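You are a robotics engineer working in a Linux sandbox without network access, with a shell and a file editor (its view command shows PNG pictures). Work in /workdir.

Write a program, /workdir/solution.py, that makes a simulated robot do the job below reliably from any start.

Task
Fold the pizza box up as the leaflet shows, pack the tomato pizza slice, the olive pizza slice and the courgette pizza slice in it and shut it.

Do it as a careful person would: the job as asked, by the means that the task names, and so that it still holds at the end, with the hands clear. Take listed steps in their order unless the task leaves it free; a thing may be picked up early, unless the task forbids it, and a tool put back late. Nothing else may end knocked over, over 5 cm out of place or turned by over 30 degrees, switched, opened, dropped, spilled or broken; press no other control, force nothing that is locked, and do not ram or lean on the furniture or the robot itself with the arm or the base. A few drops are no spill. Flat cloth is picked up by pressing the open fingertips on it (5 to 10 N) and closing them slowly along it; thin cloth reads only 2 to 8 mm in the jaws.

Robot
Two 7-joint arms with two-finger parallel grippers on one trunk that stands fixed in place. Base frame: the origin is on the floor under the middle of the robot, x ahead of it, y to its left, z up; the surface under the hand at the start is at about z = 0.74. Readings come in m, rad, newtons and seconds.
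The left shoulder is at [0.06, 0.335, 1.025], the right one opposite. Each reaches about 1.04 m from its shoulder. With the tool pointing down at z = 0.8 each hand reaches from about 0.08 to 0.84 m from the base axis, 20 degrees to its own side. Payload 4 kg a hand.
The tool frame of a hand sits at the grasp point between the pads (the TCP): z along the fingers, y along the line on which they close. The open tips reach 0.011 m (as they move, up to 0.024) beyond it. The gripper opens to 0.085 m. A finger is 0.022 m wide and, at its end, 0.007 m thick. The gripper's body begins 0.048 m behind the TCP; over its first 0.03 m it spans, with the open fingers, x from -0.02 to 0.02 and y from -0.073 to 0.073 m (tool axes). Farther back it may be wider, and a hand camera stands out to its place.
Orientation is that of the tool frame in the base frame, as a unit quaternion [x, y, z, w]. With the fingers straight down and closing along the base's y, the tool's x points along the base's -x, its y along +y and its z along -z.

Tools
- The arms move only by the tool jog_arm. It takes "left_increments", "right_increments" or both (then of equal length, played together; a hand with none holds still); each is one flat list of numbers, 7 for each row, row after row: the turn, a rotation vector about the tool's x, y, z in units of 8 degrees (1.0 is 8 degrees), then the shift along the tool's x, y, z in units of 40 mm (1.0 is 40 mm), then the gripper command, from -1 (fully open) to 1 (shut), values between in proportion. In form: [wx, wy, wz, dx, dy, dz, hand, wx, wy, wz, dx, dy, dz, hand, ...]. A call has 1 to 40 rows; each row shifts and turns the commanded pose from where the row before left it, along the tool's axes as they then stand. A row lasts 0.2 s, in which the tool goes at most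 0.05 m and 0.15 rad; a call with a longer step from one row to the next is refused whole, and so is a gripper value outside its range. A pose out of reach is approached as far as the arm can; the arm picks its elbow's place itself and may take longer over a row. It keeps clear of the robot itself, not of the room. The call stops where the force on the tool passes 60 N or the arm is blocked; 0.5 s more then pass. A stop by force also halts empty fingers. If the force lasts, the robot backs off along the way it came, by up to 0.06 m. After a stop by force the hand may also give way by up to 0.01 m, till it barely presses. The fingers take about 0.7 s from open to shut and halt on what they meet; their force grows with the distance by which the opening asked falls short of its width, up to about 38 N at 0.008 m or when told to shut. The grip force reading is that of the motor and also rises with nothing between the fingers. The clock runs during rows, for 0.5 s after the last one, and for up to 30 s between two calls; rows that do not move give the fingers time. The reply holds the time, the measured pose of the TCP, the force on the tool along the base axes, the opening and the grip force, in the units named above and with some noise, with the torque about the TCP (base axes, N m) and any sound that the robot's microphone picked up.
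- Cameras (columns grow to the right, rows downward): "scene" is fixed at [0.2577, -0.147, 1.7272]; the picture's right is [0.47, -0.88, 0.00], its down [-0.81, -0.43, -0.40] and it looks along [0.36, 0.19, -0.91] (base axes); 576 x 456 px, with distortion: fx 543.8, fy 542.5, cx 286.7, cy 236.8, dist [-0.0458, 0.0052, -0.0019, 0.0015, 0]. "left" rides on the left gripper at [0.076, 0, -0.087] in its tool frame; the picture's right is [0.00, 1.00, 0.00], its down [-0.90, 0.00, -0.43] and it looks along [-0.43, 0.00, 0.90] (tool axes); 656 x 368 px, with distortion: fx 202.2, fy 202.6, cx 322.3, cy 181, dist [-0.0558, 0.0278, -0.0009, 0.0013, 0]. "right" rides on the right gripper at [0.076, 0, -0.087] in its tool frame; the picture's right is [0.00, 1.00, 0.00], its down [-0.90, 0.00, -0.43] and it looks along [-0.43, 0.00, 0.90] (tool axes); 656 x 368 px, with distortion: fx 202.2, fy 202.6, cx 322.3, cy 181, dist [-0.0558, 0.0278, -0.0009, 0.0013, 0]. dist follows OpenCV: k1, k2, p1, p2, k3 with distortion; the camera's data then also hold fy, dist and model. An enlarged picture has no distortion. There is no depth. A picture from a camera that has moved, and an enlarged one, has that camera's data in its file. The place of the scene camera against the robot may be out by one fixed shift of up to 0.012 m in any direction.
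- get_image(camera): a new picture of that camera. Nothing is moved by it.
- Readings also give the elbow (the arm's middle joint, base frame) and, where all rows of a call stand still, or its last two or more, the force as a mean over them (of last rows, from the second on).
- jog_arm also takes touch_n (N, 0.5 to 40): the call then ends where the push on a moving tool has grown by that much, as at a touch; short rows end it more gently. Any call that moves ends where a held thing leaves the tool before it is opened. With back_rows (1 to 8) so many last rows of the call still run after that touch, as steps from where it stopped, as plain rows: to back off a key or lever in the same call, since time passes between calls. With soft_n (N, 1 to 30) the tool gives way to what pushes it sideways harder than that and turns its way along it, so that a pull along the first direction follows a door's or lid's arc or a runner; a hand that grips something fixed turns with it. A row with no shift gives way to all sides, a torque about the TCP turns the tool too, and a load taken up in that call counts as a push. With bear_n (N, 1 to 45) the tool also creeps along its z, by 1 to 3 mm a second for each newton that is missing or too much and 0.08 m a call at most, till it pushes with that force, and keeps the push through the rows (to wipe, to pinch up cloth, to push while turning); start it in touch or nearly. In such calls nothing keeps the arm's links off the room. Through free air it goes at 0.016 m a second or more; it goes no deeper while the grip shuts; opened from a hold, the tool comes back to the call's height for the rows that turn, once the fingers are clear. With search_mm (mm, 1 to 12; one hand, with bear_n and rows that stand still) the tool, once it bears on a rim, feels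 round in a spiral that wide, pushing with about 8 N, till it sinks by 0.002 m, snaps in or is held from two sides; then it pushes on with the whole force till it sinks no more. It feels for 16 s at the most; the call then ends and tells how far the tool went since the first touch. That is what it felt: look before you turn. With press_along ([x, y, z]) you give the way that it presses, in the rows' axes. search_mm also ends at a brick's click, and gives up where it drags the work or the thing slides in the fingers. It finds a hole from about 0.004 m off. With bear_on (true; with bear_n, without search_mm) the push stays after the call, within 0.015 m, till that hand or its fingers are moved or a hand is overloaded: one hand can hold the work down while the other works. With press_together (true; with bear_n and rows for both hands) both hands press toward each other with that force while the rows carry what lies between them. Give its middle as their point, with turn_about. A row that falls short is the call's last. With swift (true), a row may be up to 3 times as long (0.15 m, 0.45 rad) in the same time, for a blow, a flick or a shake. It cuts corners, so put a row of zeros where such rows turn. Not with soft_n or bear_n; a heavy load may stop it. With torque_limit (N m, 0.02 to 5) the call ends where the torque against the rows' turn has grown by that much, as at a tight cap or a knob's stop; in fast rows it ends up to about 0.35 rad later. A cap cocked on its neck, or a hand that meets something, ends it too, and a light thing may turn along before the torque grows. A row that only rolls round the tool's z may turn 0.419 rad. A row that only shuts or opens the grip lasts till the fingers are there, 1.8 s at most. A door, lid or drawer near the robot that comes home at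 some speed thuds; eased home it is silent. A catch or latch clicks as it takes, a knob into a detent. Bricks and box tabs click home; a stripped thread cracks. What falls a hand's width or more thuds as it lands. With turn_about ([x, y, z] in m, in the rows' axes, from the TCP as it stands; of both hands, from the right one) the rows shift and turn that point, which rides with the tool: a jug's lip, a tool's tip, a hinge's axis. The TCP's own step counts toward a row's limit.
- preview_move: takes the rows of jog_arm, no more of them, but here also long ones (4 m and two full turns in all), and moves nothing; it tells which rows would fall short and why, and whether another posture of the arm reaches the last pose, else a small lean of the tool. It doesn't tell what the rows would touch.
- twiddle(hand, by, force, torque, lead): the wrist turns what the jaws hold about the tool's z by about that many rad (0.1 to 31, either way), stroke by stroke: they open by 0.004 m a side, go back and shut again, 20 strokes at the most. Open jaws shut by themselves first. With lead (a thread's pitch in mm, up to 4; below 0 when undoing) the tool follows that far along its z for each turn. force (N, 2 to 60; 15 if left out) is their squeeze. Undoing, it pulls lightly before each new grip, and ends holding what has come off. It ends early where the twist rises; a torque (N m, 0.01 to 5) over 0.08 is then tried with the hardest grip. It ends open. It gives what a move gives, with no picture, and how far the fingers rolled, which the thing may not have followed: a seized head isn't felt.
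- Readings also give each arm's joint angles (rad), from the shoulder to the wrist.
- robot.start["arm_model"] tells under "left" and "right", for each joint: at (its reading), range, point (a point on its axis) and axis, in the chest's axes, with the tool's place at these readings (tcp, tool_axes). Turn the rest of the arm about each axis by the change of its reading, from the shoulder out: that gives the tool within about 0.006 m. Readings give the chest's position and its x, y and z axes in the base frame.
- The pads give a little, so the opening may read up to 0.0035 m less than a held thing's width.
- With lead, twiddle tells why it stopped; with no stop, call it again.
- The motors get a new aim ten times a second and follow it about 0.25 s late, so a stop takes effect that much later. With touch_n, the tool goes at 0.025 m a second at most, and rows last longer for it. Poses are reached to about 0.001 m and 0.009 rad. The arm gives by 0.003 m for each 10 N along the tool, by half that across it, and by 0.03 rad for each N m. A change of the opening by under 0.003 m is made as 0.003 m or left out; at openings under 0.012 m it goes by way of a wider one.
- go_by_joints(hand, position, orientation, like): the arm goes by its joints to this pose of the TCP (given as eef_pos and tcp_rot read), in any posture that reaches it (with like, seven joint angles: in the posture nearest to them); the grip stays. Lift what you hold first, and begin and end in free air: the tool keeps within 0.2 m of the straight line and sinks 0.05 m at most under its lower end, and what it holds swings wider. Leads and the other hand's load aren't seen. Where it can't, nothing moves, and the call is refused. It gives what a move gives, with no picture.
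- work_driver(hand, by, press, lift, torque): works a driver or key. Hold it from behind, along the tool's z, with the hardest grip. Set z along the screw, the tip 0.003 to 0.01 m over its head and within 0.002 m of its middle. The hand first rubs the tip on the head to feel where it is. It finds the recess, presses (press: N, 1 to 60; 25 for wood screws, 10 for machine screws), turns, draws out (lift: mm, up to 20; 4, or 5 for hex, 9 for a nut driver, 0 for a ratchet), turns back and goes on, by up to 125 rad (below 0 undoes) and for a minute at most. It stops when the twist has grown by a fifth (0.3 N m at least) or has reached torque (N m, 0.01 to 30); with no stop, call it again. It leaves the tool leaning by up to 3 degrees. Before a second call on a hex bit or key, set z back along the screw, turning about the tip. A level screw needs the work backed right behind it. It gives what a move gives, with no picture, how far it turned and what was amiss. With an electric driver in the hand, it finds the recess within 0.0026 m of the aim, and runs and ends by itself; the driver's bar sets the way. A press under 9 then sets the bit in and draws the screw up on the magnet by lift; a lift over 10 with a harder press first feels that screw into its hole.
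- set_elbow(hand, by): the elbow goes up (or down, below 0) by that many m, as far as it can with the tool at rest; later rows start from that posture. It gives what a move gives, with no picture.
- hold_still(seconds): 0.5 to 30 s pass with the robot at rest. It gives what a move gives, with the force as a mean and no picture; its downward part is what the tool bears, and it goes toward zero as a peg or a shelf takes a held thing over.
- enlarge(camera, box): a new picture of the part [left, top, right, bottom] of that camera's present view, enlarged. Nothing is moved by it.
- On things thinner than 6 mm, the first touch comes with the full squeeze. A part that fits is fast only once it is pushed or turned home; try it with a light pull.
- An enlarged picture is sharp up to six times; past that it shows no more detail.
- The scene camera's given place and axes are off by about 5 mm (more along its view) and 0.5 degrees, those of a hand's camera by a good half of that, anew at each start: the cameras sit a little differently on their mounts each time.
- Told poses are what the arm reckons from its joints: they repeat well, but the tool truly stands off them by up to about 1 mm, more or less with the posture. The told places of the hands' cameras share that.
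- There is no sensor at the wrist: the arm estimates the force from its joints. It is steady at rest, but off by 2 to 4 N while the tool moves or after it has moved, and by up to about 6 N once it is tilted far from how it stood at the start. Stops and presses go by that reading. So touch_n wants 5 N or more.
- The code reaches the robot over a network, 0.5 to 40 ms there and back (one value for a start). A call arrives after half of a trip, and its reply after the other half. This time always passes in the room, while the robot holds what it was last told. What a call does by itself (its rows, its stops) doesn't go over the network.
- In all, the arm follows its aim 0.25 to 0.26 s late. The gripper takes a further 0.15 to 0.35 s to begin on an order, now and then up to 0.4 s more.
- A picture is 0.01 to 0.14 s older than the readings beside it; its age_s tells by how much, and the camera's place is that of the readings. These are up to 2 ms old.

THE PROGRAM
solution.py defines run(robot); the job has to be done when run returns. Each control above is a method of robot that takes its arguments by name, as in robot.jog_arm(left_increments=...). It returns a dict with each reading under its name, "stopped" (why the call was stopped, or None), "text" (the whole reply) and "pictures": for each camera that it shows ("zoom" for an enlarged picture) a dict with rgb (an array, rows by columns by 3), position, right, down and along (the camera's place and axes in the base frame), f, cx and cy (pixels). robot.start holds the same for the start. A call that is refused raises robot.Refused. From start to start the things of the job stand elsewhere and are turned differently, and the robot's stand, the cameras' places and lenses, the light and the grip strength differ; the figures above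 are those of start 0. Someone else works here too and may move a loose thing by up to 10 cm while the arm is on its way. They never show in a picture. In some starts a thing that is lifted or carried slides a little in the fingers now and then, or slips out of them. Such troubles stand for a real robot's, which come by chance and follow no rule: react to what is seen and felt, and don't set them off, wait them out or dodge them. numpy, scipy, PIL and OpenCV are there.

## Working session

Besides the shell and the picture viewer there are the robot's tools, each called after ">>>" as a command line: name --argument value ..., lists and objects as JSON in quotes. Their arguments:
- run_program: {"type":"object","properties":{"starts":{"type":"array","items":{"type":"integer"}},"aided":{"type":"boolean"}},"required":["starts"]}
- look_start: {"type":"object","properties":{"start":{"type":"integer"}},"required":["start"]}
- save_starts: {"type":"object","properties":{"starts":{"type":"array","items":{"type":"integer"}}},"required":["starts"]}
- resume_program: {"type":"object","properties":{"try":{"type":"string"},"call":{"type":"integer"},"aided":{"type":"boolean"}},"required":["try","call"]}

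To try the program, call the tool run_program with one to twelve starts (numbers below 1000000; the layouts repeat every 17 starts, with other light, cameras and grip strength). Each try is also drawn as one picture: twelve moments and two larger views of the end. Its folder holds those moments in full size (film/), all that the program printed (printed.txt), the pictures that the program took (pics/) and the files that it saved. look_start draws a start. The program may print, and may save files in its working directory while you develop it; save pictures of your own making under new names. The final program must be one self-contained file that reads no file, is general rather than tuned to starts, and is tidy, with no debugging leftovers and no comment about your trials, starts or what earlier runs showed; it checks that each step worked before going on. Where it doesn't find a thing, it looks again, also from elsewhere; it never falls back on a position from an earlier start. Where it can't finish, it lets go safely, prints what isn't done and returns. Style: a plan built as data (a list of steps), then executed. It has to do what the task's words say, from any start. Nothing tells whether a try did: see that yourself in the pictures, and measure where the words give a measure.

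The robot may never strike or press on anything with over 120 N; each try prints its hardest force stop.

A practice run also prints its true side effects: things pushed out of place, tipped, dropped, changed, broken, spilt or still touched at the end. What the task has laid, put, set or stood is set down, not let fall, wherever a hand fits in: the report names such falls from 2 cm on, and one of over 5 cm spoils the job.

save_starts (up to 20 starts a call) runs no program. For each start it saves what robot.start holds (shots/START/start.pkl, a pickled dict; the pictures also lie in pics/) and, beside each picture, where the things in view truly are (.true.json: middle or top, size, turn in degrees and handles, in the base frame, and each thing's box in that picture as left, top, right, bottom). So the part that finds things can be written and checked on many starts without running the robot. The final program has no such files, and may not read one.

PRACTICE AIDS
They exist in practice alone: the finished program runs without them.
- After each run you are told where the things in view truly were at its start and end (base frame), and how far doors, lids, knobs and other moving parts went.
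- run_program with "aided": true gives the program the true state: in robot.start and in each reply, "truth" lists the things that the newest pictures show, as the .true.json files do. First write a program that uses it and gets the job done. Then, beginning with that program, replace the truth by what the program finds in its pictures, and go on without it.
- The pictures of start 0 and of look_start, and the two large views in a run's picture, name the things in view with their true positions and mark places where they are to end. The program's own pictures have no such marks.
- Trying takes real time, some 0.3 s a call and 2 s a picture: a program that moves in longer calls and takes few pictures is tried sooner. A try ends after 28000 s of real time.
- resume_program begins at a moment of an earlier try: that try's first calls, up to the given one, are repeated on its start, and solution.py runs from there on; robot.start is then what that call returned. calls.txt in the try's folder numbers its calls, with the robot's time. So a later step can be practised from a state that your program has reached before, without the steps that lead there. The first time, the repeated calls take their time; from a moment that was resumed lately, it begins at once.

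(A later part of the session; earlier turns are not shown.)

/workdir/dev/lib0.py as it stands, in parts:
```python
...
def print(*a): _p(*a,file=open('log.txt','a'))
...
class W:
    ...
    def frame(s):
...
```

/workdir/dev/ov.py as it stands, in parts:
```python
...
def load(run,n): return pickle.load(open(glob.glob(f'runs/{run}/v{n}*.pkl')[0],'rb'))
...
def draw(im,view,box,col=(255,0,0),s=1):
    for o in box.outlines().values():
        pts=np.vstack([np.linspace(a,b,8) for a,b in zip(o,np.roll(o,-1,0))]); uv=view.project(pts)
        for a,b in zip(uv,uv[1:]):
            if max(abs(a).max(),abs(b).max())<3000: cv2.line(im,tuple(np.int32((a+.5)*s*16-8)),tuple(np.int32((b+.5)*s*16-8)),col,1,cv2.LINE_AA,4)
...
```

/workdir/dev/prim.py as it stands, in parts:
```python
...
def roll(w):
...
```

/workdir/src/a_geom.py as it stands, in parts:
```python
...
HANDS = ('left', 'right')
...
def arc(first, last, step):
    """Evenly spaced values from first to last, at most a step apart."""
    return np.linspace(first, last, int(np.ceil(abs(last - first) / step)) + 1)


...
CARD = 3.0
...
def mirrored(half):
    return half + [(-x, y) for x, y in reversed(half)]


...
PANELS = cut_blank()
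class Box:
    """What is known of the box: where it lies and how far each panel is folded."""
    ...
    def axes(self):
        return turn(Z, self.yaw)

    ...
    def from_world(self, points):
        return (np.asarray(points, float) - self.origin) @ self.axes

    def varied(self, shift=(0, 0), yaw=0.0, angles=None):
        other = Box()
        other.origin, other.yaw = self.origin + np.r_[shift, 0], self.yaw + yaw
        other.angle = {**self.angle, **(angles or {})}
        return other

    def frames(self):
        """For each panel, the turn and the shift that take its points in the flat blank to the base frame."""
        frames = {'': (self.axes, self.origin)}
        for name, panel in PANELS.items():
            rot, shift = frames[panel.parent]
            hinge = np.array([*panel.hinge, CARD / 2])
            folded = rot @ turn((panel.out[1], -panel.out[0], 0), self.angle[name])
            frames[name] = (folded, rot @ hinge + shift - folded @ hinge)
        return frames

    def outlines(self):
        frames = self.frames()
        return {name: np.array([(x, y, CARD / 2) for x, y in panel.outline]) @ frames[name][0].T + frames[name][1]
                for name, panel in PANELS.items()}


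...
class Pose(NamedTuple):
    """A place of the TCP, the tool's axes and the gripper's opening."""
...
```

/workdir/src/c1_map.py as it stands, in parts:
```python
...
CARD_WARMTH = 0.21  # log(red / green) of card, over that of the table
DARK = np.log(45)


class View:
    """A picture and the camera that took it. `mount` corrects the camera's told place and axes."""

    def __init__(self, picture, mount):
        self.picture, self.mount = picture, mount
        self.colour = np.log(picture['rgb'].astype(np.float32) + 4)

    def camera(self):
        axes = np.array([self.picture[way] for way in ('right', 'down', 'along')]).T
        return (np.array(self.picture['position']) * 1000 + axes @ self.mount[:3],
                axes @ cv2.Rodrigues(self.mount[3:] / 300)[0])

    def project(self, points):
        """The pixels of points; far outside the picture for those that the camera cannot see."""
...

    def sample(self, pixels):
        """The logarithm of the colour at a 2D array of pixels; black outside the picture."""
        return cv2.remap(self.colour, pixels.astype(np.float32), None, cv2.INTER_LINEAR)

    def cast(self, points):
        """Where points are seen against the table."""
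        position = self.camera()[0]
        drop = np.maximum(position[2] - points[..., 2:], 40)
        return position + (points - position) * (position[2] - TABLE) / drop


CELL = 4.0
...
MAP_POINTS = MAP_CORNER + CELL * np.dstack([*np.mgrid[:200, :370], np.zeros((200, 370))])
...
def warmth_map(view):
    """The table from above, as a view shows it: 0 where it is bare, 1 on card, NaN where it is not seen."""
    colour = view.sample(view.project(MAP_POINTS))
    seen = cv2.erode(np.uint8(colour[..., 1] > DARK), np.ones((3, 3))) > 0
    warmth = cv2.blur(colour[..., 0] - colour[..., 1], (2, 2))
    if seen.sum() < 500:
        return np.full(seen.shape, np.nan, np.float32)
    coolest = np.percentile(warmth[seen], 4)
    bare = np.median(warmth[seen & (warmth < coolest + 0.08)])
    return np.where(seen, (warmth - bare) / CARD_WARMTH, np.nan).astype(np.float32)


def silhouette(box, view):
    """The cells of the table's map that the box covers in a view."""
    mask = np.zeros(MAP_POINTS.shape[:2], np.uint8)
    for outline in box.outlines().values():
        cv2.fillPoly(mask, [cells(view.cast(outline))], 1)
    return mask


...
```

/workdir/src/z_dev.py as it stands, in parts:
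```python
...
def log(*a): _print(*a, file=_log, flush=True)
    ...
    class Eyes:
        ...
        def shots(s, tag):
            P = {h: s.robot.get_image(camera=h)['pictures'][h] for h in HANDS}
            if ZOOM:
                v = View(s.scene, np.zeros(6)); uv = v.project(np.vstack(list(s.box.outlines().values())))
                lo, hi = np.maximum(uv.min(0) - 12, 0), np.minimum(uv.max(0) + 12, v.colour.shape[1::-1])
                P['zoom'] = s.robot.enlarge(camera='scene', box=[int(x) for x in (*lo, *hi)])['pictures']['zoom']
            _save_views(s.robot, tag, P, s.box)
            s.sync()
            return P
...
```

View /tmp/a.png

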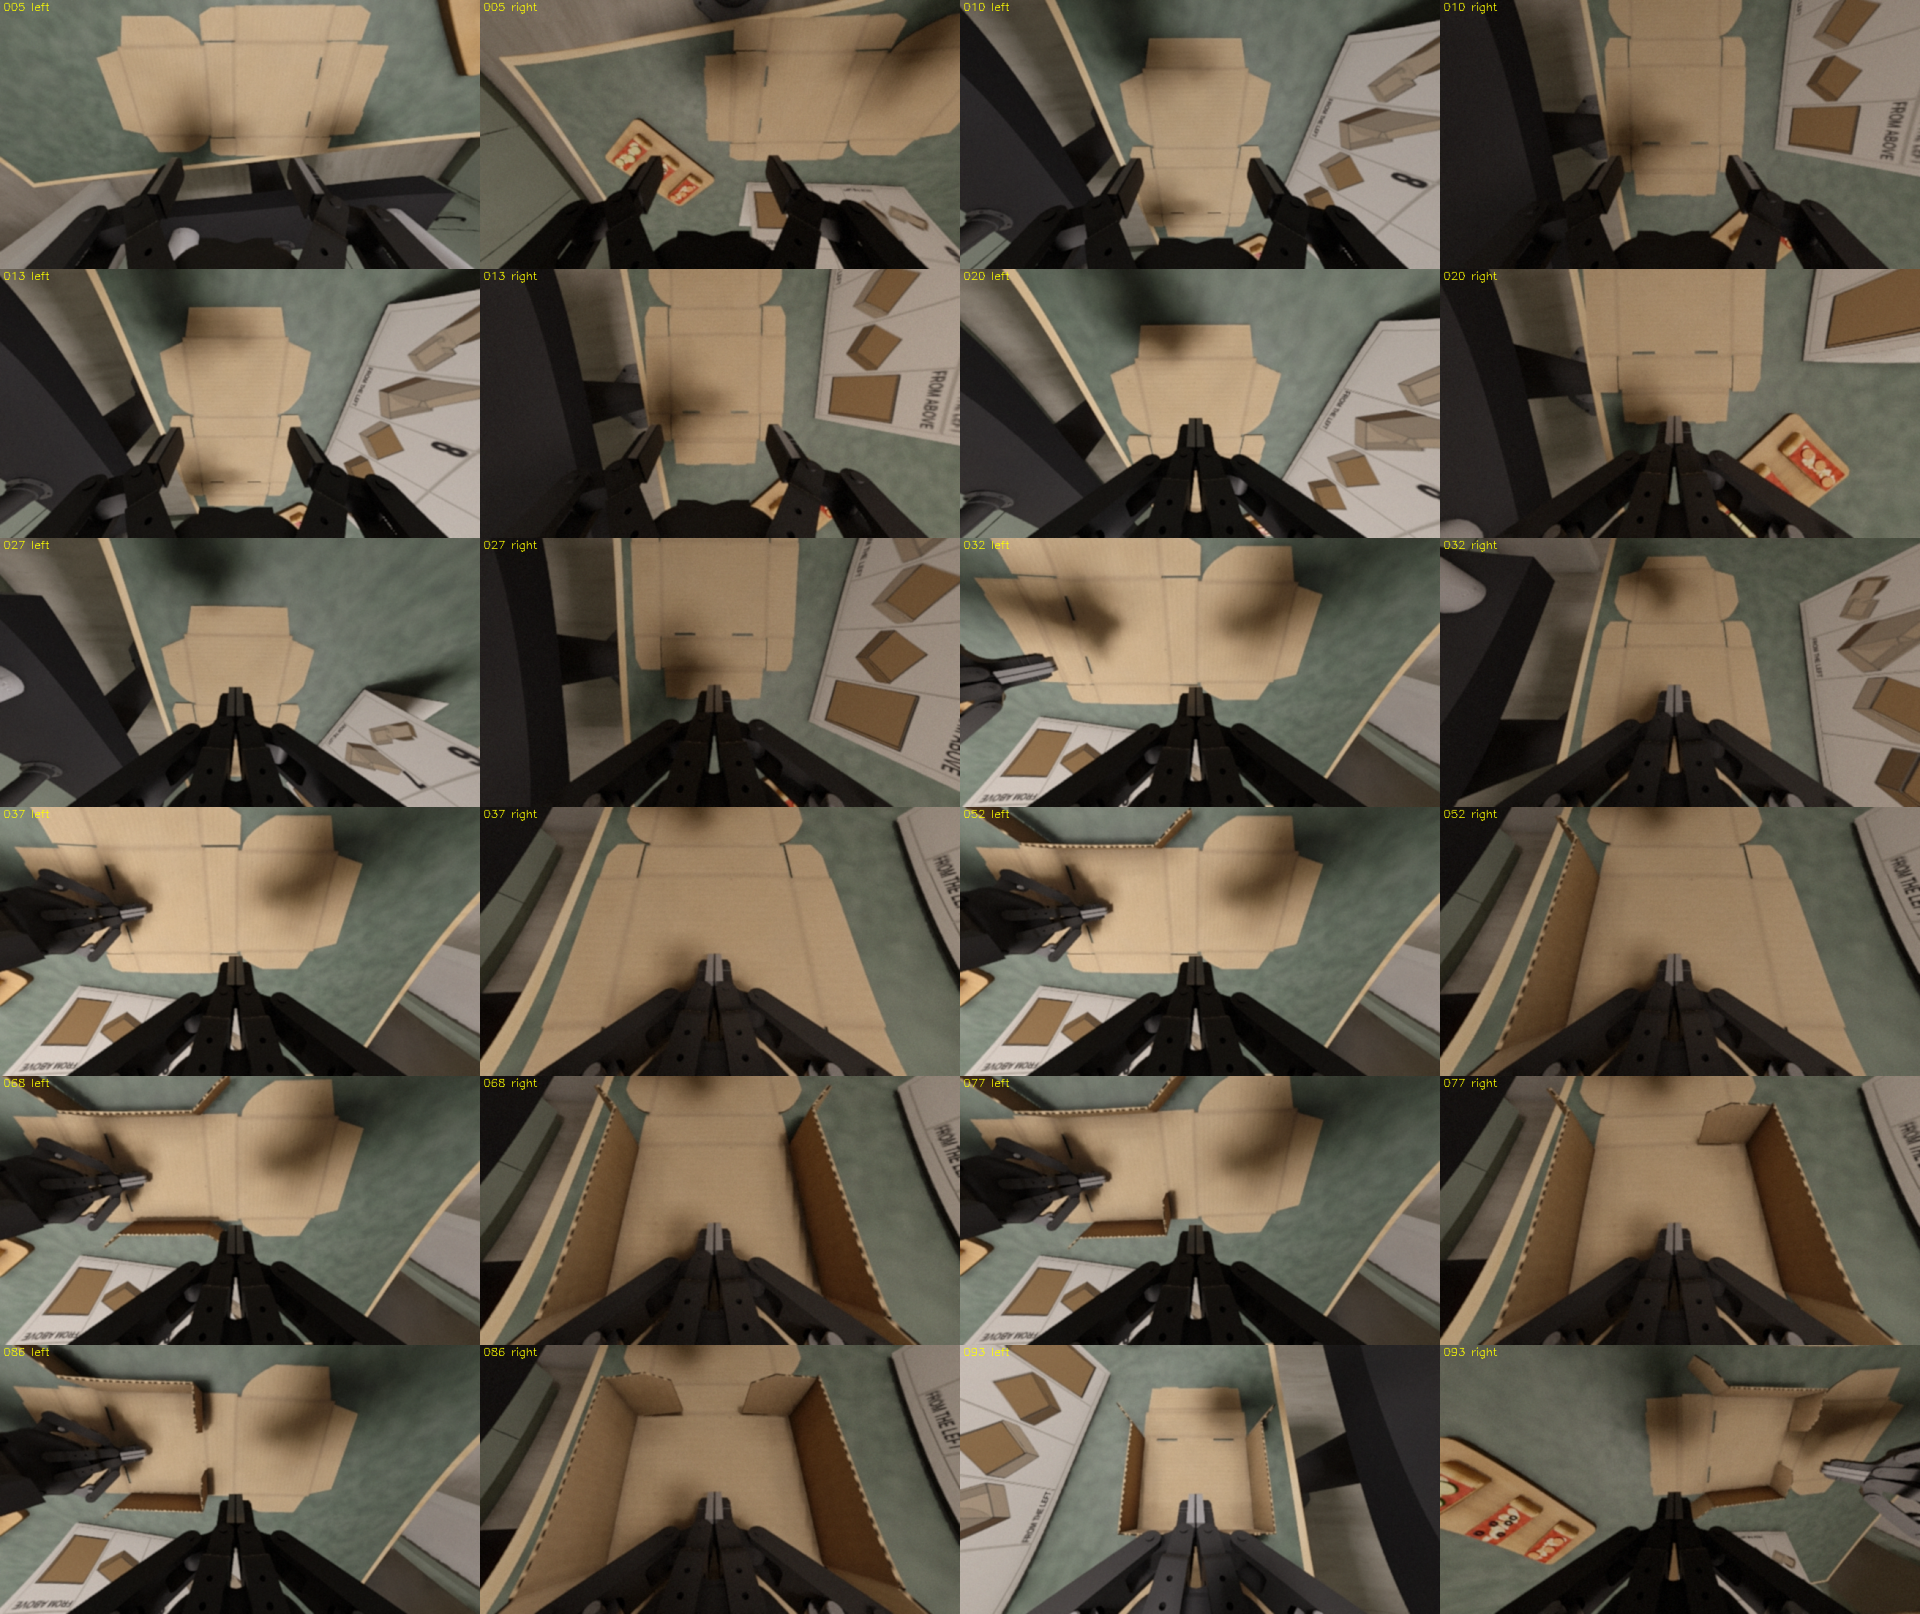

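```bash
cd /workdir; W=480 N=4 python3 dev/ov.py 057_start2 098,115,131,140,168,173,178,192,199,219,232,239,244,250
```

```text
(no output)
```

View /tmp/a.png

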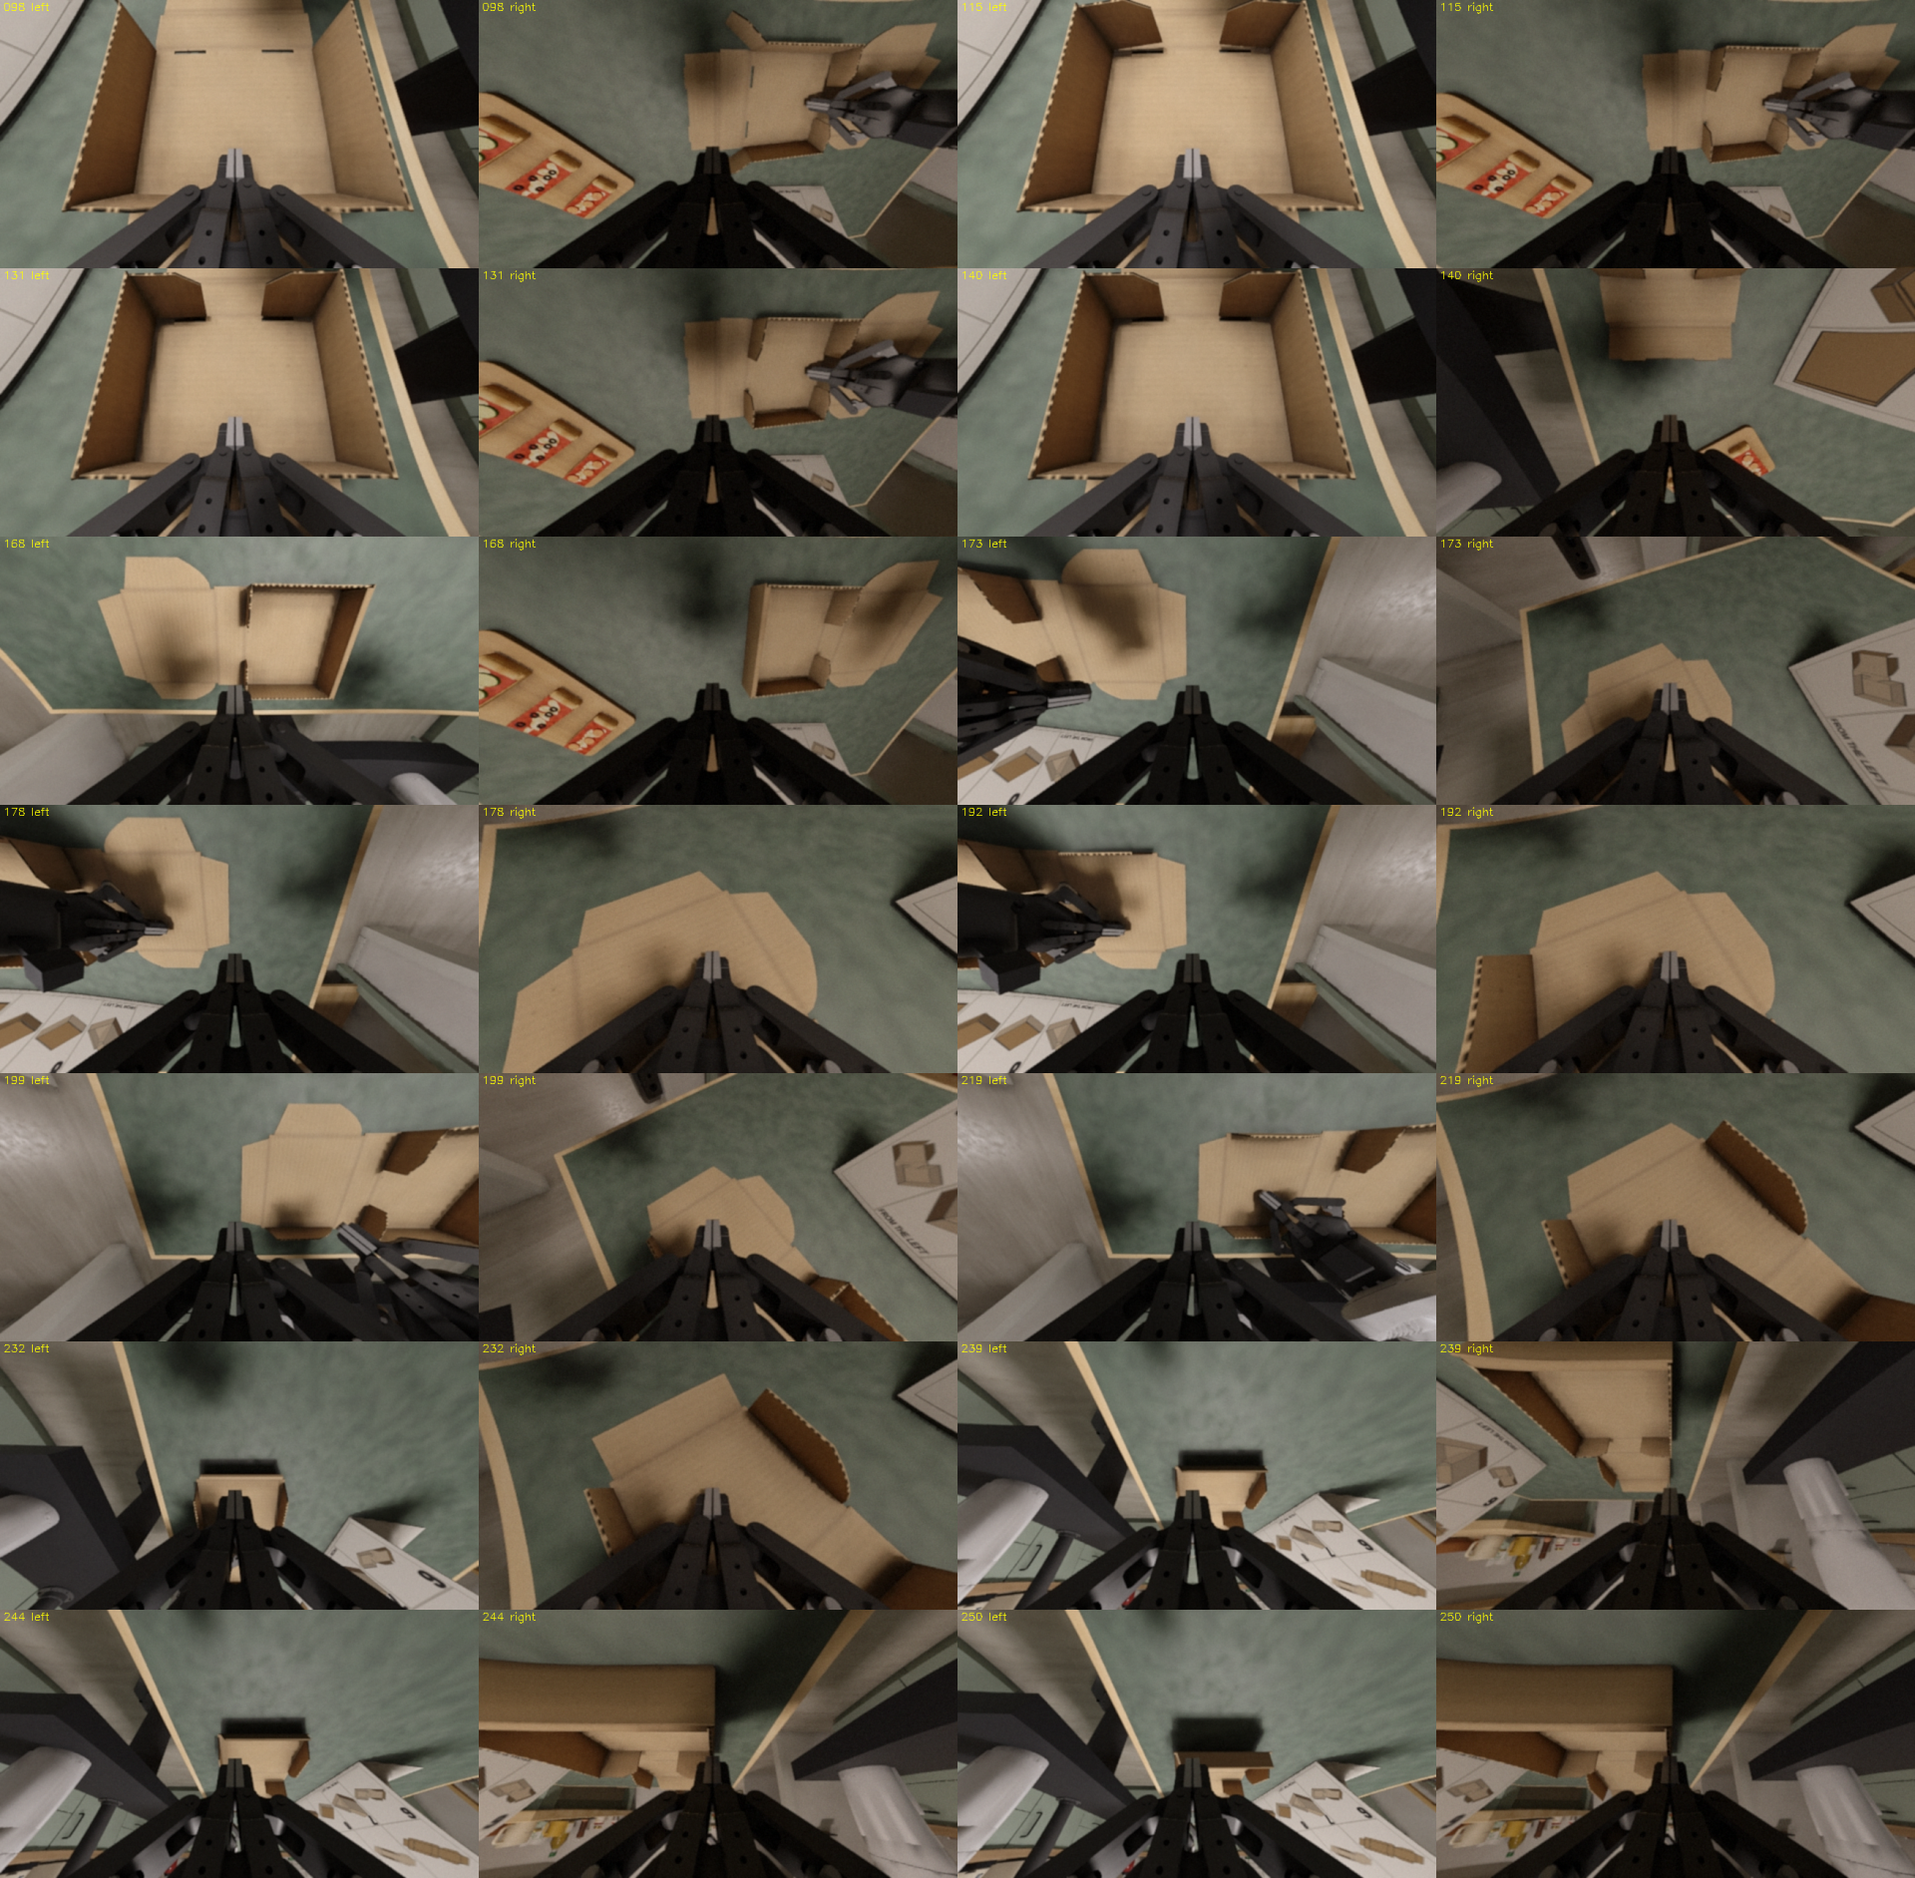

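```bash
cd /workdir; ls runs/057_start2/v*|tail -4; W=480 N=4 python3 dev/ov.py 057_start2 264,271,280,290,297,326,381,391,397,414
```

```text
runs/057_start2/v381_held.pkl
runs/057_start2/v391_look.pkl
runs/057_start2/v397_look.pkl
runs/057_start2/v414_look.pkl
```

View /tmp/a.png

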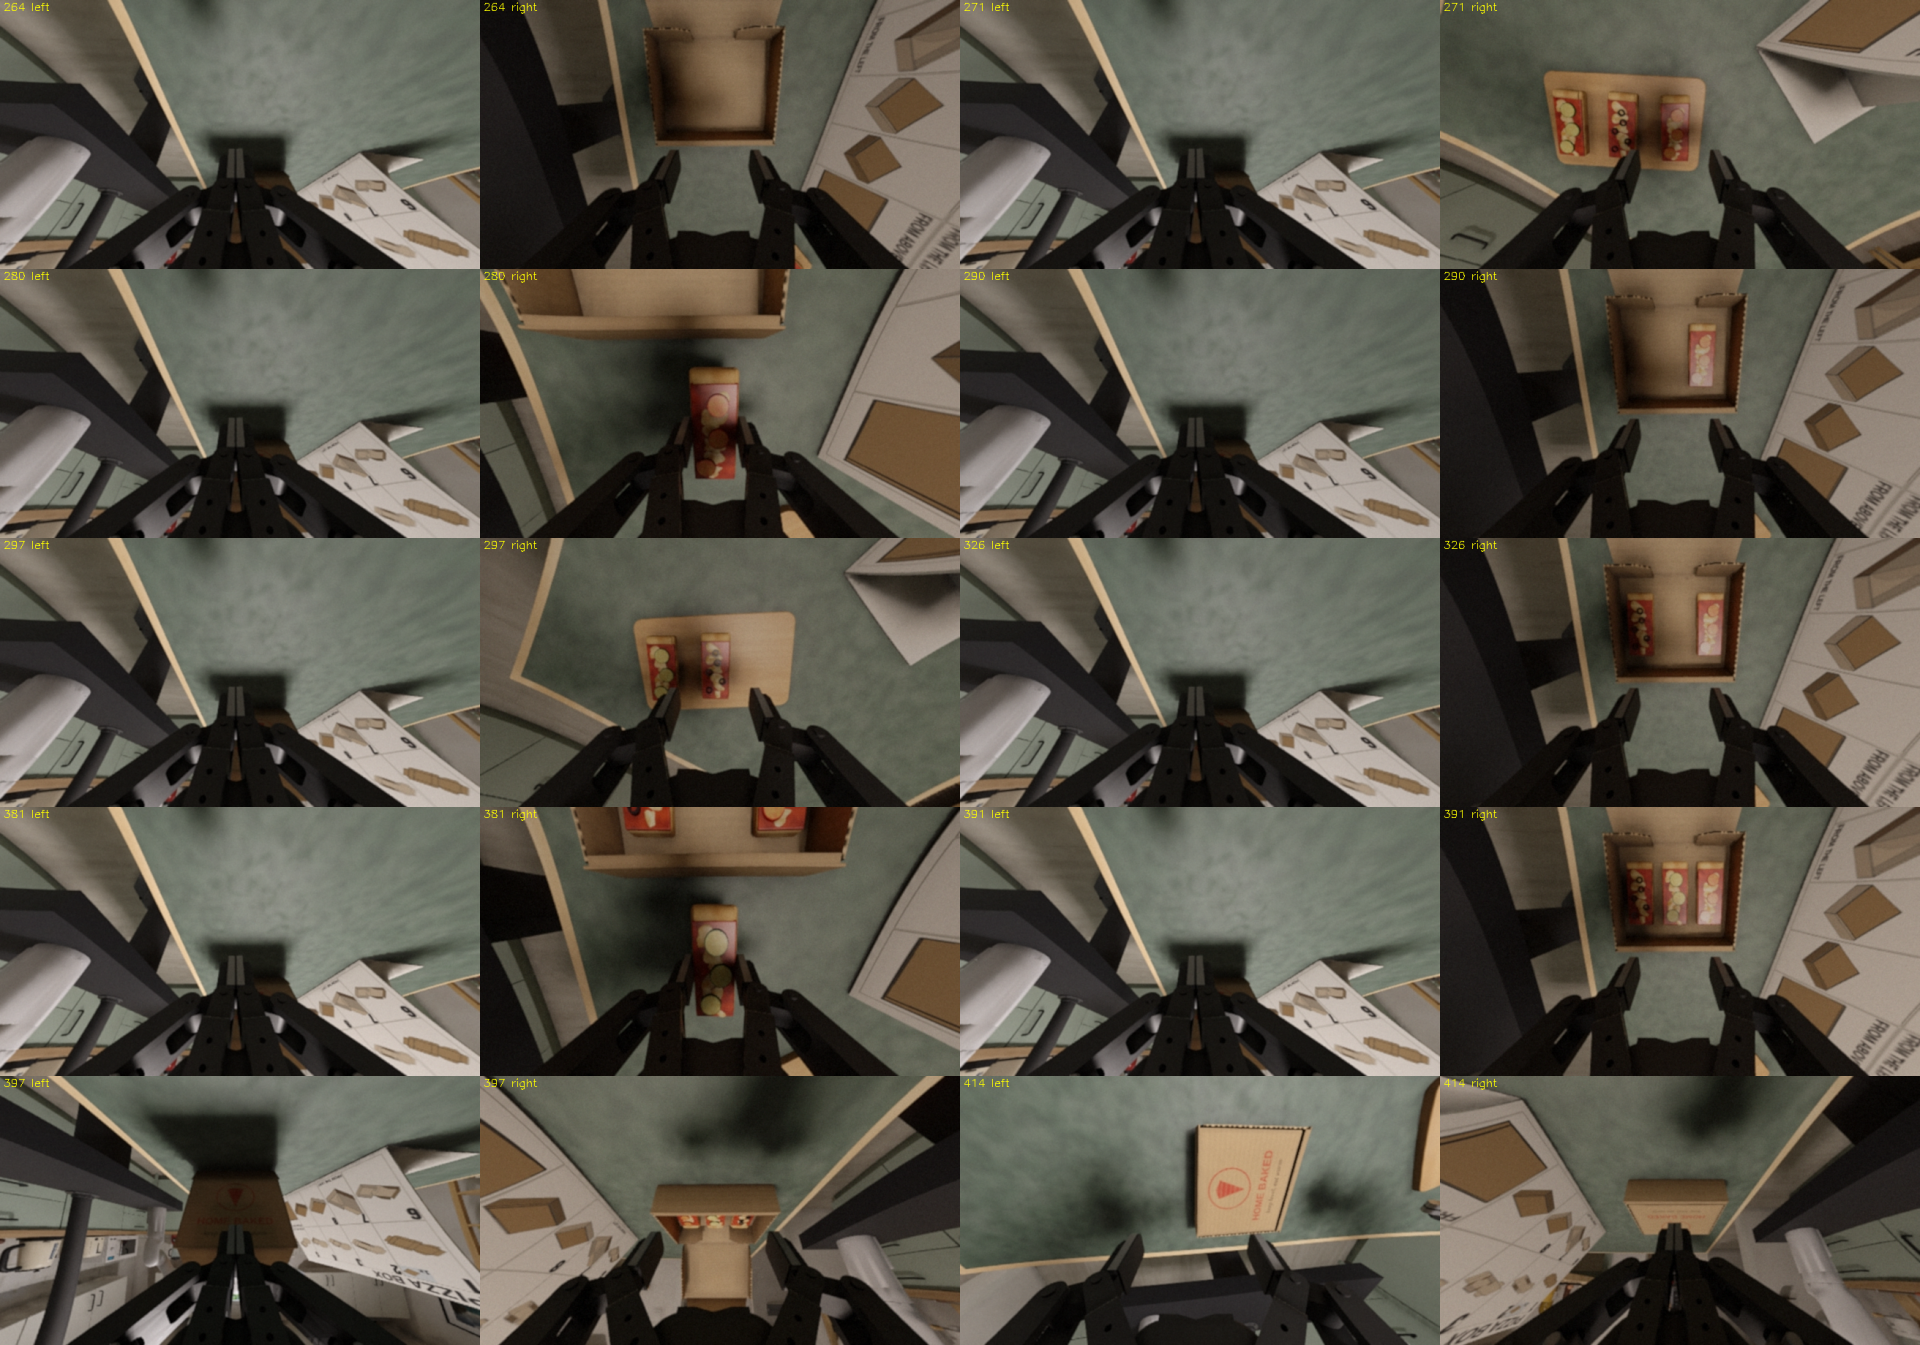

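```bash
cd /workdir; python3 - <<'E'
import pickle,numpy as np,glob
from scipy.spatial.transform import Rotation as R
np.set_printoptions(precision=3,suppress=True,linewidth=200)
for n in range(0,17,2):
    s=pickle.load(open(f'shots/{n}/start.pkl','rb'))
    for h in ('left','right'):
        p=s['pictures'][h]; r=R.from_quat(s[h+'_tcp_rot']).as_matrix()
        print(n,h,p['rgb'].shape,(np.array(p['position'])-s[h+'_eef_pos'])@r*1000,np.array(p['along'])@r,round(p['f']),round(p['cx']),round(p['cy']),np.array(p['dist']))
print([ (r.split('/')[1],len(glob.glob(r+'/v*.pkl'))) for r in sorted(glob.glob('runs/05*'))])
E
```

```text
0 left (368, 656, 3) [ 77.   -0.3 -86.7] [-0.43  -0.001  0.903] 202 322 181 [-0.056  0.028 -0.001  0.001  0.   ]
0 right (368, 656, 3) [ 76.7  -0.2 -87.2] [-0.43  -0.001  0.903] 202 322 181 [-0.056  0.028 -0.001  0.001  0.   ]
2 left (368, 656, 3) [ 75.9     0.252 -86.9  ] [-0.432  0.001  0.902] 202 322 181 [-0.056  0.028 -0.001  0.001  0.   ]
2 right (368, 656, 3) [ 76.     -0.048 -87.5  ] [-0.432  0.001  0.902] 202 322 181 [-0.056  0.028 -0.001  0.001  0.   ]
4 left (368, 656, 3) [ 76.027   0.373 -86.752] [-0.43  -0.002  0.903] 202 322 181 [-0.056  0.028 -0.001  0.001  0.   ]
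4 right (368, 656, 3) [ 76.226   0.1   -87.153] [-0.43   0.     0.903] 202 322 181 [-0.056  0.028 -0.001  0.001  0.   ]
6 left (368, 656, 3) [ 76.7     0.153 -86.8  ] [-0.43  -0.001  0.903] 202 322 181 [-0.056  0.028 -0.001  0.001  0.   ]
6 right (368, 656, 3) [ 76.725   0.5   -87.354] [-0.43   0.     0.903] 202 322 181 [-0.056  0.028 -0.001  0.001  0.   ]
8 left (368, 656, 3) [ 76.5     0.153 -86.6  ] [-0.429 -0.001  0.903] 202 322 181 [-0.056  0.028 -0.001  0.001  0.   ]
8 right (368, 656, 3) [ 76.025   0.375 -87.652] [-0.43  -0.002  0.903] 202 322 181 [-0.056  0.028 -0.001  0.001  0.   ]
10 left (368, 656, 3) [ 76.4     0.274 -86.8  ] [-0.43  -0.004  0.903] 202 322 181 [-0.056  0.028 -0.001  0.001  0.   ]
10 right (368, 656, 3) [ 76.425   0.675 -87.552] [-0.43  -0.004  0.903] 202 322 181 [-0.056  0.028 -0.001  0.001  0.   ]
12 left (368, 656, 3) [ 76.4   0.6 -86.9] [-0.429  0.     0.903] 202 322 181 [-0.056  0.028 -0.001  0.001  0.   ]
12 right (368, 656, 3) [ 76.6   0.7 -87.5] [-0.43  -0.001  0.903] 202 322 181 [-0.056  0.028 -0.001  0.001  0.   ]
14 left (368, 656, 3) [ 76.126   0.625 -86.552] [-0.43  -0.     0.903] 202 322 181 [-0.056  0.028 -0.001  0.001  0.   ]
14 right (368, 656, 3) [ 76.15    0.652 -87.394] [-0.431 -0.002  0.902] 202 322 181 [-0.056  0.028 -0.001  0.001  0.   ]
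16 left (368, 656, 3) [ 76.3  -0.1 -86.5] [-0.432  0.001  0.902] 202 322 181 [-0.056  0.028 -0.001  0.001  0.   ]
16 right (368, 656, 3) [ 75.9  -0.1 -87.3] [-0.431  0.001  0.902] 202 322 181 [-0.056  0.028 -0.001  0.001  0.   ]
[('050_start28', 0), ('051_start0', 36), ('052_start0', 3), ('053_start0', 4), ('054_start0', 6), ('055_start0', 18), ('056_start0', 15), ('057_start1', 3), ('057_start2', 52), ('057_start9', 47)]
```

```bash
cd /workdir; python3 - <<'E'
p='src/c1_map.py'; s=open(p).read()
a=s.index('class View:'); b=s.index('    def camera(self):')
s=s[:a]+'''HAND_HULL = np.array([(x, sy * y, z) for sy in (1, -1) for x, y, z in (
    (14, 18, 27), (-14, 18, 27), (22, 66, -45), (-22, 66, -45), (102, 22, -82), (102, 22, -128),
    (-64, 20, -82), (45, 45, -260), (-45, 45, -260))], float)


class View:
    """A picture and the camera that took it. `mount` corrects the camera's told place and axes."""

    def __init__(self, picture, mount):
        self.picture, self.mount = picture, mount
        self.rgb = picture['rgb'].astype(np.float32) + 4
        self.clear = np.ones(self.rgb.shape[:2], np.float32)
        red, green, _ = cv2.split(cv2.blur(self.rgb, (5, 5))[::3, ::3])
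        warmth = np.log(red / green)[green > DARK]
        self.bare = np.median(warmth[warmth < np.percentile(warmth, 4) + 0.08])

    def hide_hands(self, gap, other):
        """Masks the fingers of the camera's own hand, and the other hand."""
        half = [(0.14 + gap / 225, 0.09), (0.19 + gap / 210, 0.25), (0.4 + gap / 210, 0.3), (1.5 + gap / 210, 1.0)]
        fingers = np.array(mirrored(half)) * self.picture['f'] + (self.picture['cx'], self.picture['cy'])
        cv2.fillPoly(self.clear, [np.int32(fingers)], 0)
        hull = HAND_HULL + Y * np.sign(HAND_HULL) * (HAND_HULL[:, 2:] > 0) * other.gap / 2
        points = np.linspace(hull[:, None], hull, 8).reshape(-1, 3) @ other.rot.T + other.tcp
        pixels = self.project(points)
        pixels = pixels[np.abs(pixels).max(1) < 2000]
        if len(pixels) > 2:
            cv2.fillConvexPoly(self.clear, cv2.convexHull(np.int32(pixels)), 0)
        return self

'''+s[b:]
s=s.replace('DARK = np.log(45)\n\n\n','DARK = 45\n')
a=s.index('    def sample(self'); b=s.index('    def cast(self')
s=s[:a]+'''    def sample(self, pixels):
        """The colours at a 2D array of pixels, and whether each of them is in plain view."""
        pixels = pixels.astype(np.float32)
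        return (cv2.remap(self.rgb, pixels, None, cv2.INTER_LINEAR, borderMode=cv2.BORDER_REPLICATE),
                cv2.remap(self.clear, pixels, None, cv2.INTER_LINEAR) > 0.99)

    def cardness(self, colours):
        """0 for the colour of the bare table and 1 for that of card, in light and in shade."""
        return (np.log(colours[..., 0] / colours[..., 1]) - self.bare) / CARD_WARMTH

'''+s[b:]
a=s.index('    colour = view.sample(view.project(MAP_POINTS))'); b=s.index('def silhouette')
s=s[:a]+'''    colours, clear = view.sample(view.project(MAP_POINTS))
    seen = cv2.erode(np.uint8(clear & (colours[..., 1] > DARK)), np.ones((3, 3))) > 0
    return np.where(seen, cv2.blur(view.cardness(colours), (2, 2)), np.nan).astype(np.float32)


'''+s[b:]
open(p,'w').write(s)
E
cat > src/c2_fit.py <<'E'
# ---------------------------------------------------------------- fitting the box to pictures

def borders(outline):
    """The first and last points of a convex outline's sides, and the direction out of each."""
    first = np.array(outline, float)
    last = np.roll(first, -1, 0)
    out = (last - first) @ [[0, 1], [-1, 0]] / np.linalg.norm(last - first, axis=1, keepdims=True)
    return first, last, out * np.sign(((first - first.mean(0)) * out).sum(1, keepdims=True))


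BORDERS = [borders(panel.outline) for panel in PANELS.values()]
RIM = np.array([(index, *first + (last - first) * part, CARD / 2, *out, 0)
                for index, sides in enumerate(BORDERS) for first, last, out in zip(*sides)
                for part in arc(0, 1, 5 / np.linalg.norm(last - first))[1:-1]])
RIM_PANEL, RIM_POINT, RIM_OUT = RIM[:, 0].astype(int), RIM[:, 1:4], RIM[:, 4:]


def unit(vectors):
    return vectors / (np.linalg.norm(vectors, axis=-1, keepdims=True) + 1e-9)


def placed(frames, panels, points):
    """Where points of the flat blank are, each on the panel with a given index."""
    rots, shifts = frames
    return np.einsum('nij,nj->ni', rots[panels], points) + shifts[panels]


def first_hit(frames, position, rays):
    """The index of the panel that each ray meets first, or -1, and at which multiple of the ray."""
    panel, nearest = np.full(len(rays), -1), np.full(len(rays), np.inf)
    for index, (rot, shift, (first, _, out)) in enumerate(zip(*frames, BORDERS)):
        start, way = (position - shift) @ rot, rays @ rot
        reach = (CARD / 2 - start[2]) / (way[:, 2] + 1e-9)
        spots = start[:2] + reach[:, None] * way[:, :2]
        hit = (reach > 0) & (reach < nearest) & (spots @ out.T < (first * out).sum(1) + 0.8).all(1)
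        panel[hit], nearest[hit] = index, reach[hit]
    return panel, nearest


class Edges:
    """The edges that a view should show of a box, and where they are found in the picture."""

    def __init__(self, box, view, reach):
        """Searches across each edge, about `reach` mm either way."""
        frames, position = box.frames(), view.camera()[0]
        points = placed(frames, RIM_PANEL, RIM_POINT)
        rots = frames[0][RIM_PANEL]
        out, normal, rays = np.einsum('nij,nj->ni', rots, RIM_OUT), rots[:, :, 2], points - position
        across = unit(np.cross(rays, np.cross(normal, out)))
        across *= np.sign((across * out).sum(1, keepdims=True))
        face = np.sign((across * normal).sum(1, keepdims=True)) * CARD / 2  # the face whose rim is outermost
        pixels = view.project(points + face * normal)
        step = view.project(points + face * normal + across) - pixels
        scale = np.linalg.norm(step, axis=1)

        _, depth = first_hit(frames, position, rays)
        behind, _ = first_hit(frames, position, rays + 4 * across)
        outline = behind < 0
        level = (frames[0][behind, :, 2] * normal).sum(1) > 0.95
        keep = np.flatnonzero((depth > 0.985) & (outline | ~level) & view.sample(pixels[None])[1][0])
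        self.view, self.panels, self.outline = view, RIM_PANEL[keep], outline[keep]
        self.points, self.scale = (RIM_POINT + face * Z)[keep], scale[keep]
        self.pixels, self.normals = pixels[keep], unit(step[keep])
        self.offsets = self.strength = np.zeros(0)
        if len(keep):
            self.search(reach * self.scale + 1.5)

    def search(self, reach):
        """Outlines show as a step from card to table in hue, and the other edges as a step in brightness."""
        places = np.arange(-2 * int(reach.max()) - 7, 2 * int(reach.max()) + 8) / 2
        colours, clear = self.view.sample(self.pixels[:, None] + places[:, None] * self.normals[:, None])
        red, green = (cv2.GaussianBlur(colours[..., channel], (7, 1), 1.2) for channel in (0, 1))
        light = green[:, np.abs(places) <= 3].mean(1, keepdims=True) + 10
        warmth = (red - np.exp(self.view.bare) * green) / CARD_WARMTH
        steps = np.where(self.outline[:, None], warmth[:, :-6] - warmth[:, 6:],
                         3 * np.abs(green[:, :-6] - green[:, 6:])) / light * (clear[:, :-6] & clear[:, 6:])
        peaks = (steps[:, 1:-1] > steps[:, :-2]) & (steps[:, 1:-1] >= steps[:, 2:])
        places = places[4:-4]
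        merit = np.clip(steps[:, 1:-1] * 2.5 - 0.5, 0, 1) * peaks * np.clip(1 - (places / reach[:, None]) ** 2, 0, 1)
        self.offsets, self.strength = places[merit.argmax(1)], merit.max(1)

    def misses(self, frames):
        """By how many pixels the box's edges miss those that were found."""
        moved = self.view.project(placed(frames, self.panels, self.points)) - self.pixels
        return (moved * self.normals).sum(1) - self.offsets


def refine(box, views, spreads, reaches, mounts=()):
    """The box moved and bent to fit the edges in the views.

    `spreads` tells how far each panel's angle may be off. Any `mounts` of cameras are fitted too, in place.
    """
    names, first_mounts = list(spreads), np.array(mounts)
    spread = np.r_[6, 6, 2, list(spreads.values()), [2.5, 2.5, 2.5, 1.5, 1.5, 1.5] * len(mounts)]
    change = np.zeros(len(spread))

    def changed(by):
        for mount, first, part in zip(mounts, first_mounts, by[3 + len(names):].reshape(-1, 6)):
            mount[:] = first + part
        return box.varied(by[:2], by[2], {name: box.angle[name] + part for name, part in zip(names, by[3:])})

    for reach in reaches:
        found = [Edges(changed(change), view, reach) for view in views]

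        def misses(by):
            frames = changed(by).frames()
            return np.concatenate([edges.misses(frames) for edges in found])

        miss = misses(change)
        slope = np.array([misses(change + 0.1 * way) - miss for way in np.eye(len(change))]).T / 0.1
        noise = np.concatenate([(0.6 + 0.4 * edges.scale) * np.where(edges.outline, 1, 2.5) for edges in found])
        limit = np.concatenate([0.5 + edges.scale * reach / 4 for edges in found])
        trust = np.concatenate([edges.strength for edges in found]) / noise ** 2 / 8
        step = np.zeros(len(change))
        for _ in range(6):
            weighted = slope.T * trust / (1 + ((miss + slope @ step) / limit) ** 2)
            step = -np.linalg.solve(weighted @ slope + np.diag(spread ** -2.0), weighted @ miss + change / spread ** 2)
        change += step
    return changed(change)


def support(box, views):
    """For each panel, how many points of its edges the views should show, and how many they do show."""
    expected, seen = np.zeros((2, len(PANELS)))
    for view in views:
        edges = Edges(box, view, 2.5)
        weight = np.where(edges.outline, 1, 0.5)
        expected += np.bincount(edges.panels, weight, len(PANELS))
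        seen += np.bincount(edges.panels, weight * edges.strength, len(PANELS))
    return expected, seen
E
python3 - <<'E'
p='/workdir/src/a_geom.py'; s=open(p).read()
s=s.replace('''            frames[name] = (folded, rot @ hinge + shift - folded @ hinge)
        return frames

    def outlines(self):
        frames = self.frames()
        return {name: np.array([(x, y, CARD / 2) for x, y in panel.outline]) @ frames[name][0].T + frames[name][1]
                for name, panel in PANELS.items()}
''','''            frames[name] = (folded, rot @ hinge + shift - folded @ hinge)
        return tuple(map(np.array, zip(*map(frames.get, PANELS))))

    def outlines(self):
        return [np.array([(x, y, CARD / 2) for x, y in panel.outline]) @ rot.T + shift
                for panel, rot, shift in zip(PANELS.values(), *self.frames())]
''').replace('"""For each panel, the turn and the shift that take its points in the flat blank to the base frame."""','"""The turns and the shifts that take each panel\'s points in the flat blank to the base frame."""')
open(p,'w').write(s)
import re
for p in ('/workdir/src/c1_map.py','/workdir/dev/ov.py'):
    s=open(p).read().replace('.outlines().values()','.outlines()'); open(p,'w').write(s)
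p='/workdir/src/z_dev.py'; s=open(p).read().replace('list(s.box.outlines().values())','s.box.outlines()').replace('v.colour.shape','v.rgb.shape'); open(p,'w').write(s)
E
cat > dev/vt.py <<'E'
import sys,glob,pickle,os,numpy as np,cv2,time
os.chdir('/workdir')
exec('\n'.join(open(f).read() for f in sorted(glob.glob('src/[a-d]*.py'))))
np.set_printoptions(precision=1,suppress=True,linewidth=220)
def files(run): return sorted(glob.glob(f'runs/{run}/v*.pkl'))
def load(run,n): return pickle.load(open(glob.glob(f'runs/{run}/v{n}*.pkl')[0],'rb'))
def mkbox(v):
    b=Box(); b.origin=v['origin'].copy(); b.yaw=v['yaw']; b.angle=dict(v['angle']); return b
def sensed(r,h): return Pose(np.array(r[f'{h}_eef_pos'])*1000,Rotation.from_quat(r[f'{h}_tcp_rot']).as_matrix(),r[f'{h}_opening']*1000)
def mkviews(d,mounts):
    r=d['reading']
    return [View(d['pictures'][h],mounts[h]).hide_hands(sensed(r,h).gap,sensed(r,o)) for h,o in (('left','right'),('right','left')) if h in d['pictures']]
def short(n): return ''.join(w[0] for w in n.split()) if n not in ('flap','far wing') else n[:2]+n[-1]
def diff(b,t,lim=1.0):
    return f"{t.from_world(b.origin)[0]:+.1f},{t.from_world(b.origin)[1]:+.1f},{b.yaw-t.yaw:+.2f} "+' '.join(f'{short(n)}{b.angle[n]-t.angle[n]:+.1f}' for n in PANELS if abs(b.angle[n]-t.angle[n])>lim)
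def show(box,view,s=1,reach=2.5):
    im=view.picture['rgb'][...,::-1].copy(); im[view.clear<.5]=im[view.clear<.5]*.6+(70,0,0)
    im=cv2.resize(im,None,fx=s,fy=s,interpolation=cv2.INTER_CUBIC); e=Edges(box,view,reach)
    for p,n,o,st,ol in zip(e.pixels,e.normals,e.offsets,e.strength,e.outline):
        q=tuple(np.int32(((p+.5)*s-.5)*16)); 
        cv2.circle(im,q,16,(0,0,255) if st<.3 else (0,255,0) if ol else (255,255,0),-1,cv2.LINE_AA,4)
    return im
def montage(tiles,N=2,W=None):
    if W: tiles=[cv2.resize(t,(W,W*t.shape[0]//t.shape[1]),interpolation=cv2.INTER_AREA) for t in tiles]
    while len(tiles)%N: tiles.append(tiles[0]*0)
    cv2.imwrite('/tmp/a.png',np.vstack([np.hstack(tiles[i:i+N]) for i in range(0,len(tiles),N)]))
def calib(run):
    mounts={h:np.zeros(6) for h in HANDS}; ds=[pickle.load(open(f,'rb')) for f in files(run) if 'survey' in f][:2]
    t=mkbox(ds[0]['truth']); views=[v for d in ds for v in mkviews(d,mounts)]
    b=refine(t.varied((4,-5),2),views,{},(15,8,4,3,2.5),list(mounts.values()))
    return mounts,b,t,views
E
cat > /tmp/t1.py <<'E'
exec(open('/workdir/dev/vt.py').read())
for run in ('051_start0','057_start2','057_start9'):
    t0=time.time(); mounts,b,t,views=calib(run); print(run,mounts,diff(b,t),time.time()-t0)
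    e,s=support(b,views); print(e,s/np.maximum(e,1)*100)
    if run=='057_start9':
        tiles=[show(b,v) for v in views]
        for n in ('098','115','168','230'):
            d=load(run,n); tiles+=[show(mkbox(d['truth']),v) for v in mkviews(d,mounts)]
        montage(tiles,3)
E
python3 /tmp/t1.py
```

```text
051_start0 {'left': array([ 3.8,  0.2, -4.6, -0.1,  2.1,  0.8]), 'right': array([ 0. , -0. ,  0.5,  0.6, -0.2,  0.1])} -0.3,-0.6,+0.21  0.17013239860534668
[  0.   0.   4. 104.   1.  15. 100.  62.  74.  27.  37.  70. 120.  18.  58.] [ 0.   0.  88.9 90.5 36.4 90.3 98.7 99.7 96.  99.7 99.  98.5 96.9 99.6 92.2]
057_start2 {'left': array([ 0.8, -0.7,  2.8, -0.9,  0.5,  0.2]), 'right': array([ 2.9,  1.1,  1.3, -0.1, -0.7,  0.7])} +1.1,+0.4,+0.16  0.16038274765014648
[  0.   0.   4. 104.   1.  15.  99.  62.  72.  29.  37.  70. 118.  19.  52.] [ 0.   0.  84.5 90.8 33.6 81.9 99.1 43.3 95.  49.8 99.2 97.8 96.4 98.5 98.8]
057_start9 {'left': array([ 2. , -1.8,  1.2, -0.5,  0.5,  0.7]), 'right': array([ 2.5,  2.5, -0.7, -0.1, -0.1, -0.9])} +0.8,-0.1,+0.09  0.18425822257995605
[  0.   0.   4. 104.   1.  15. 103.  62.  72.  29.  36.  69. 119.  19.  52.] [ 0.   0.  83.6 88.9 18.  87.8 99.2 99.8 94.8 99.2 99.8 91.  94.7 82.8 98.6]
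```

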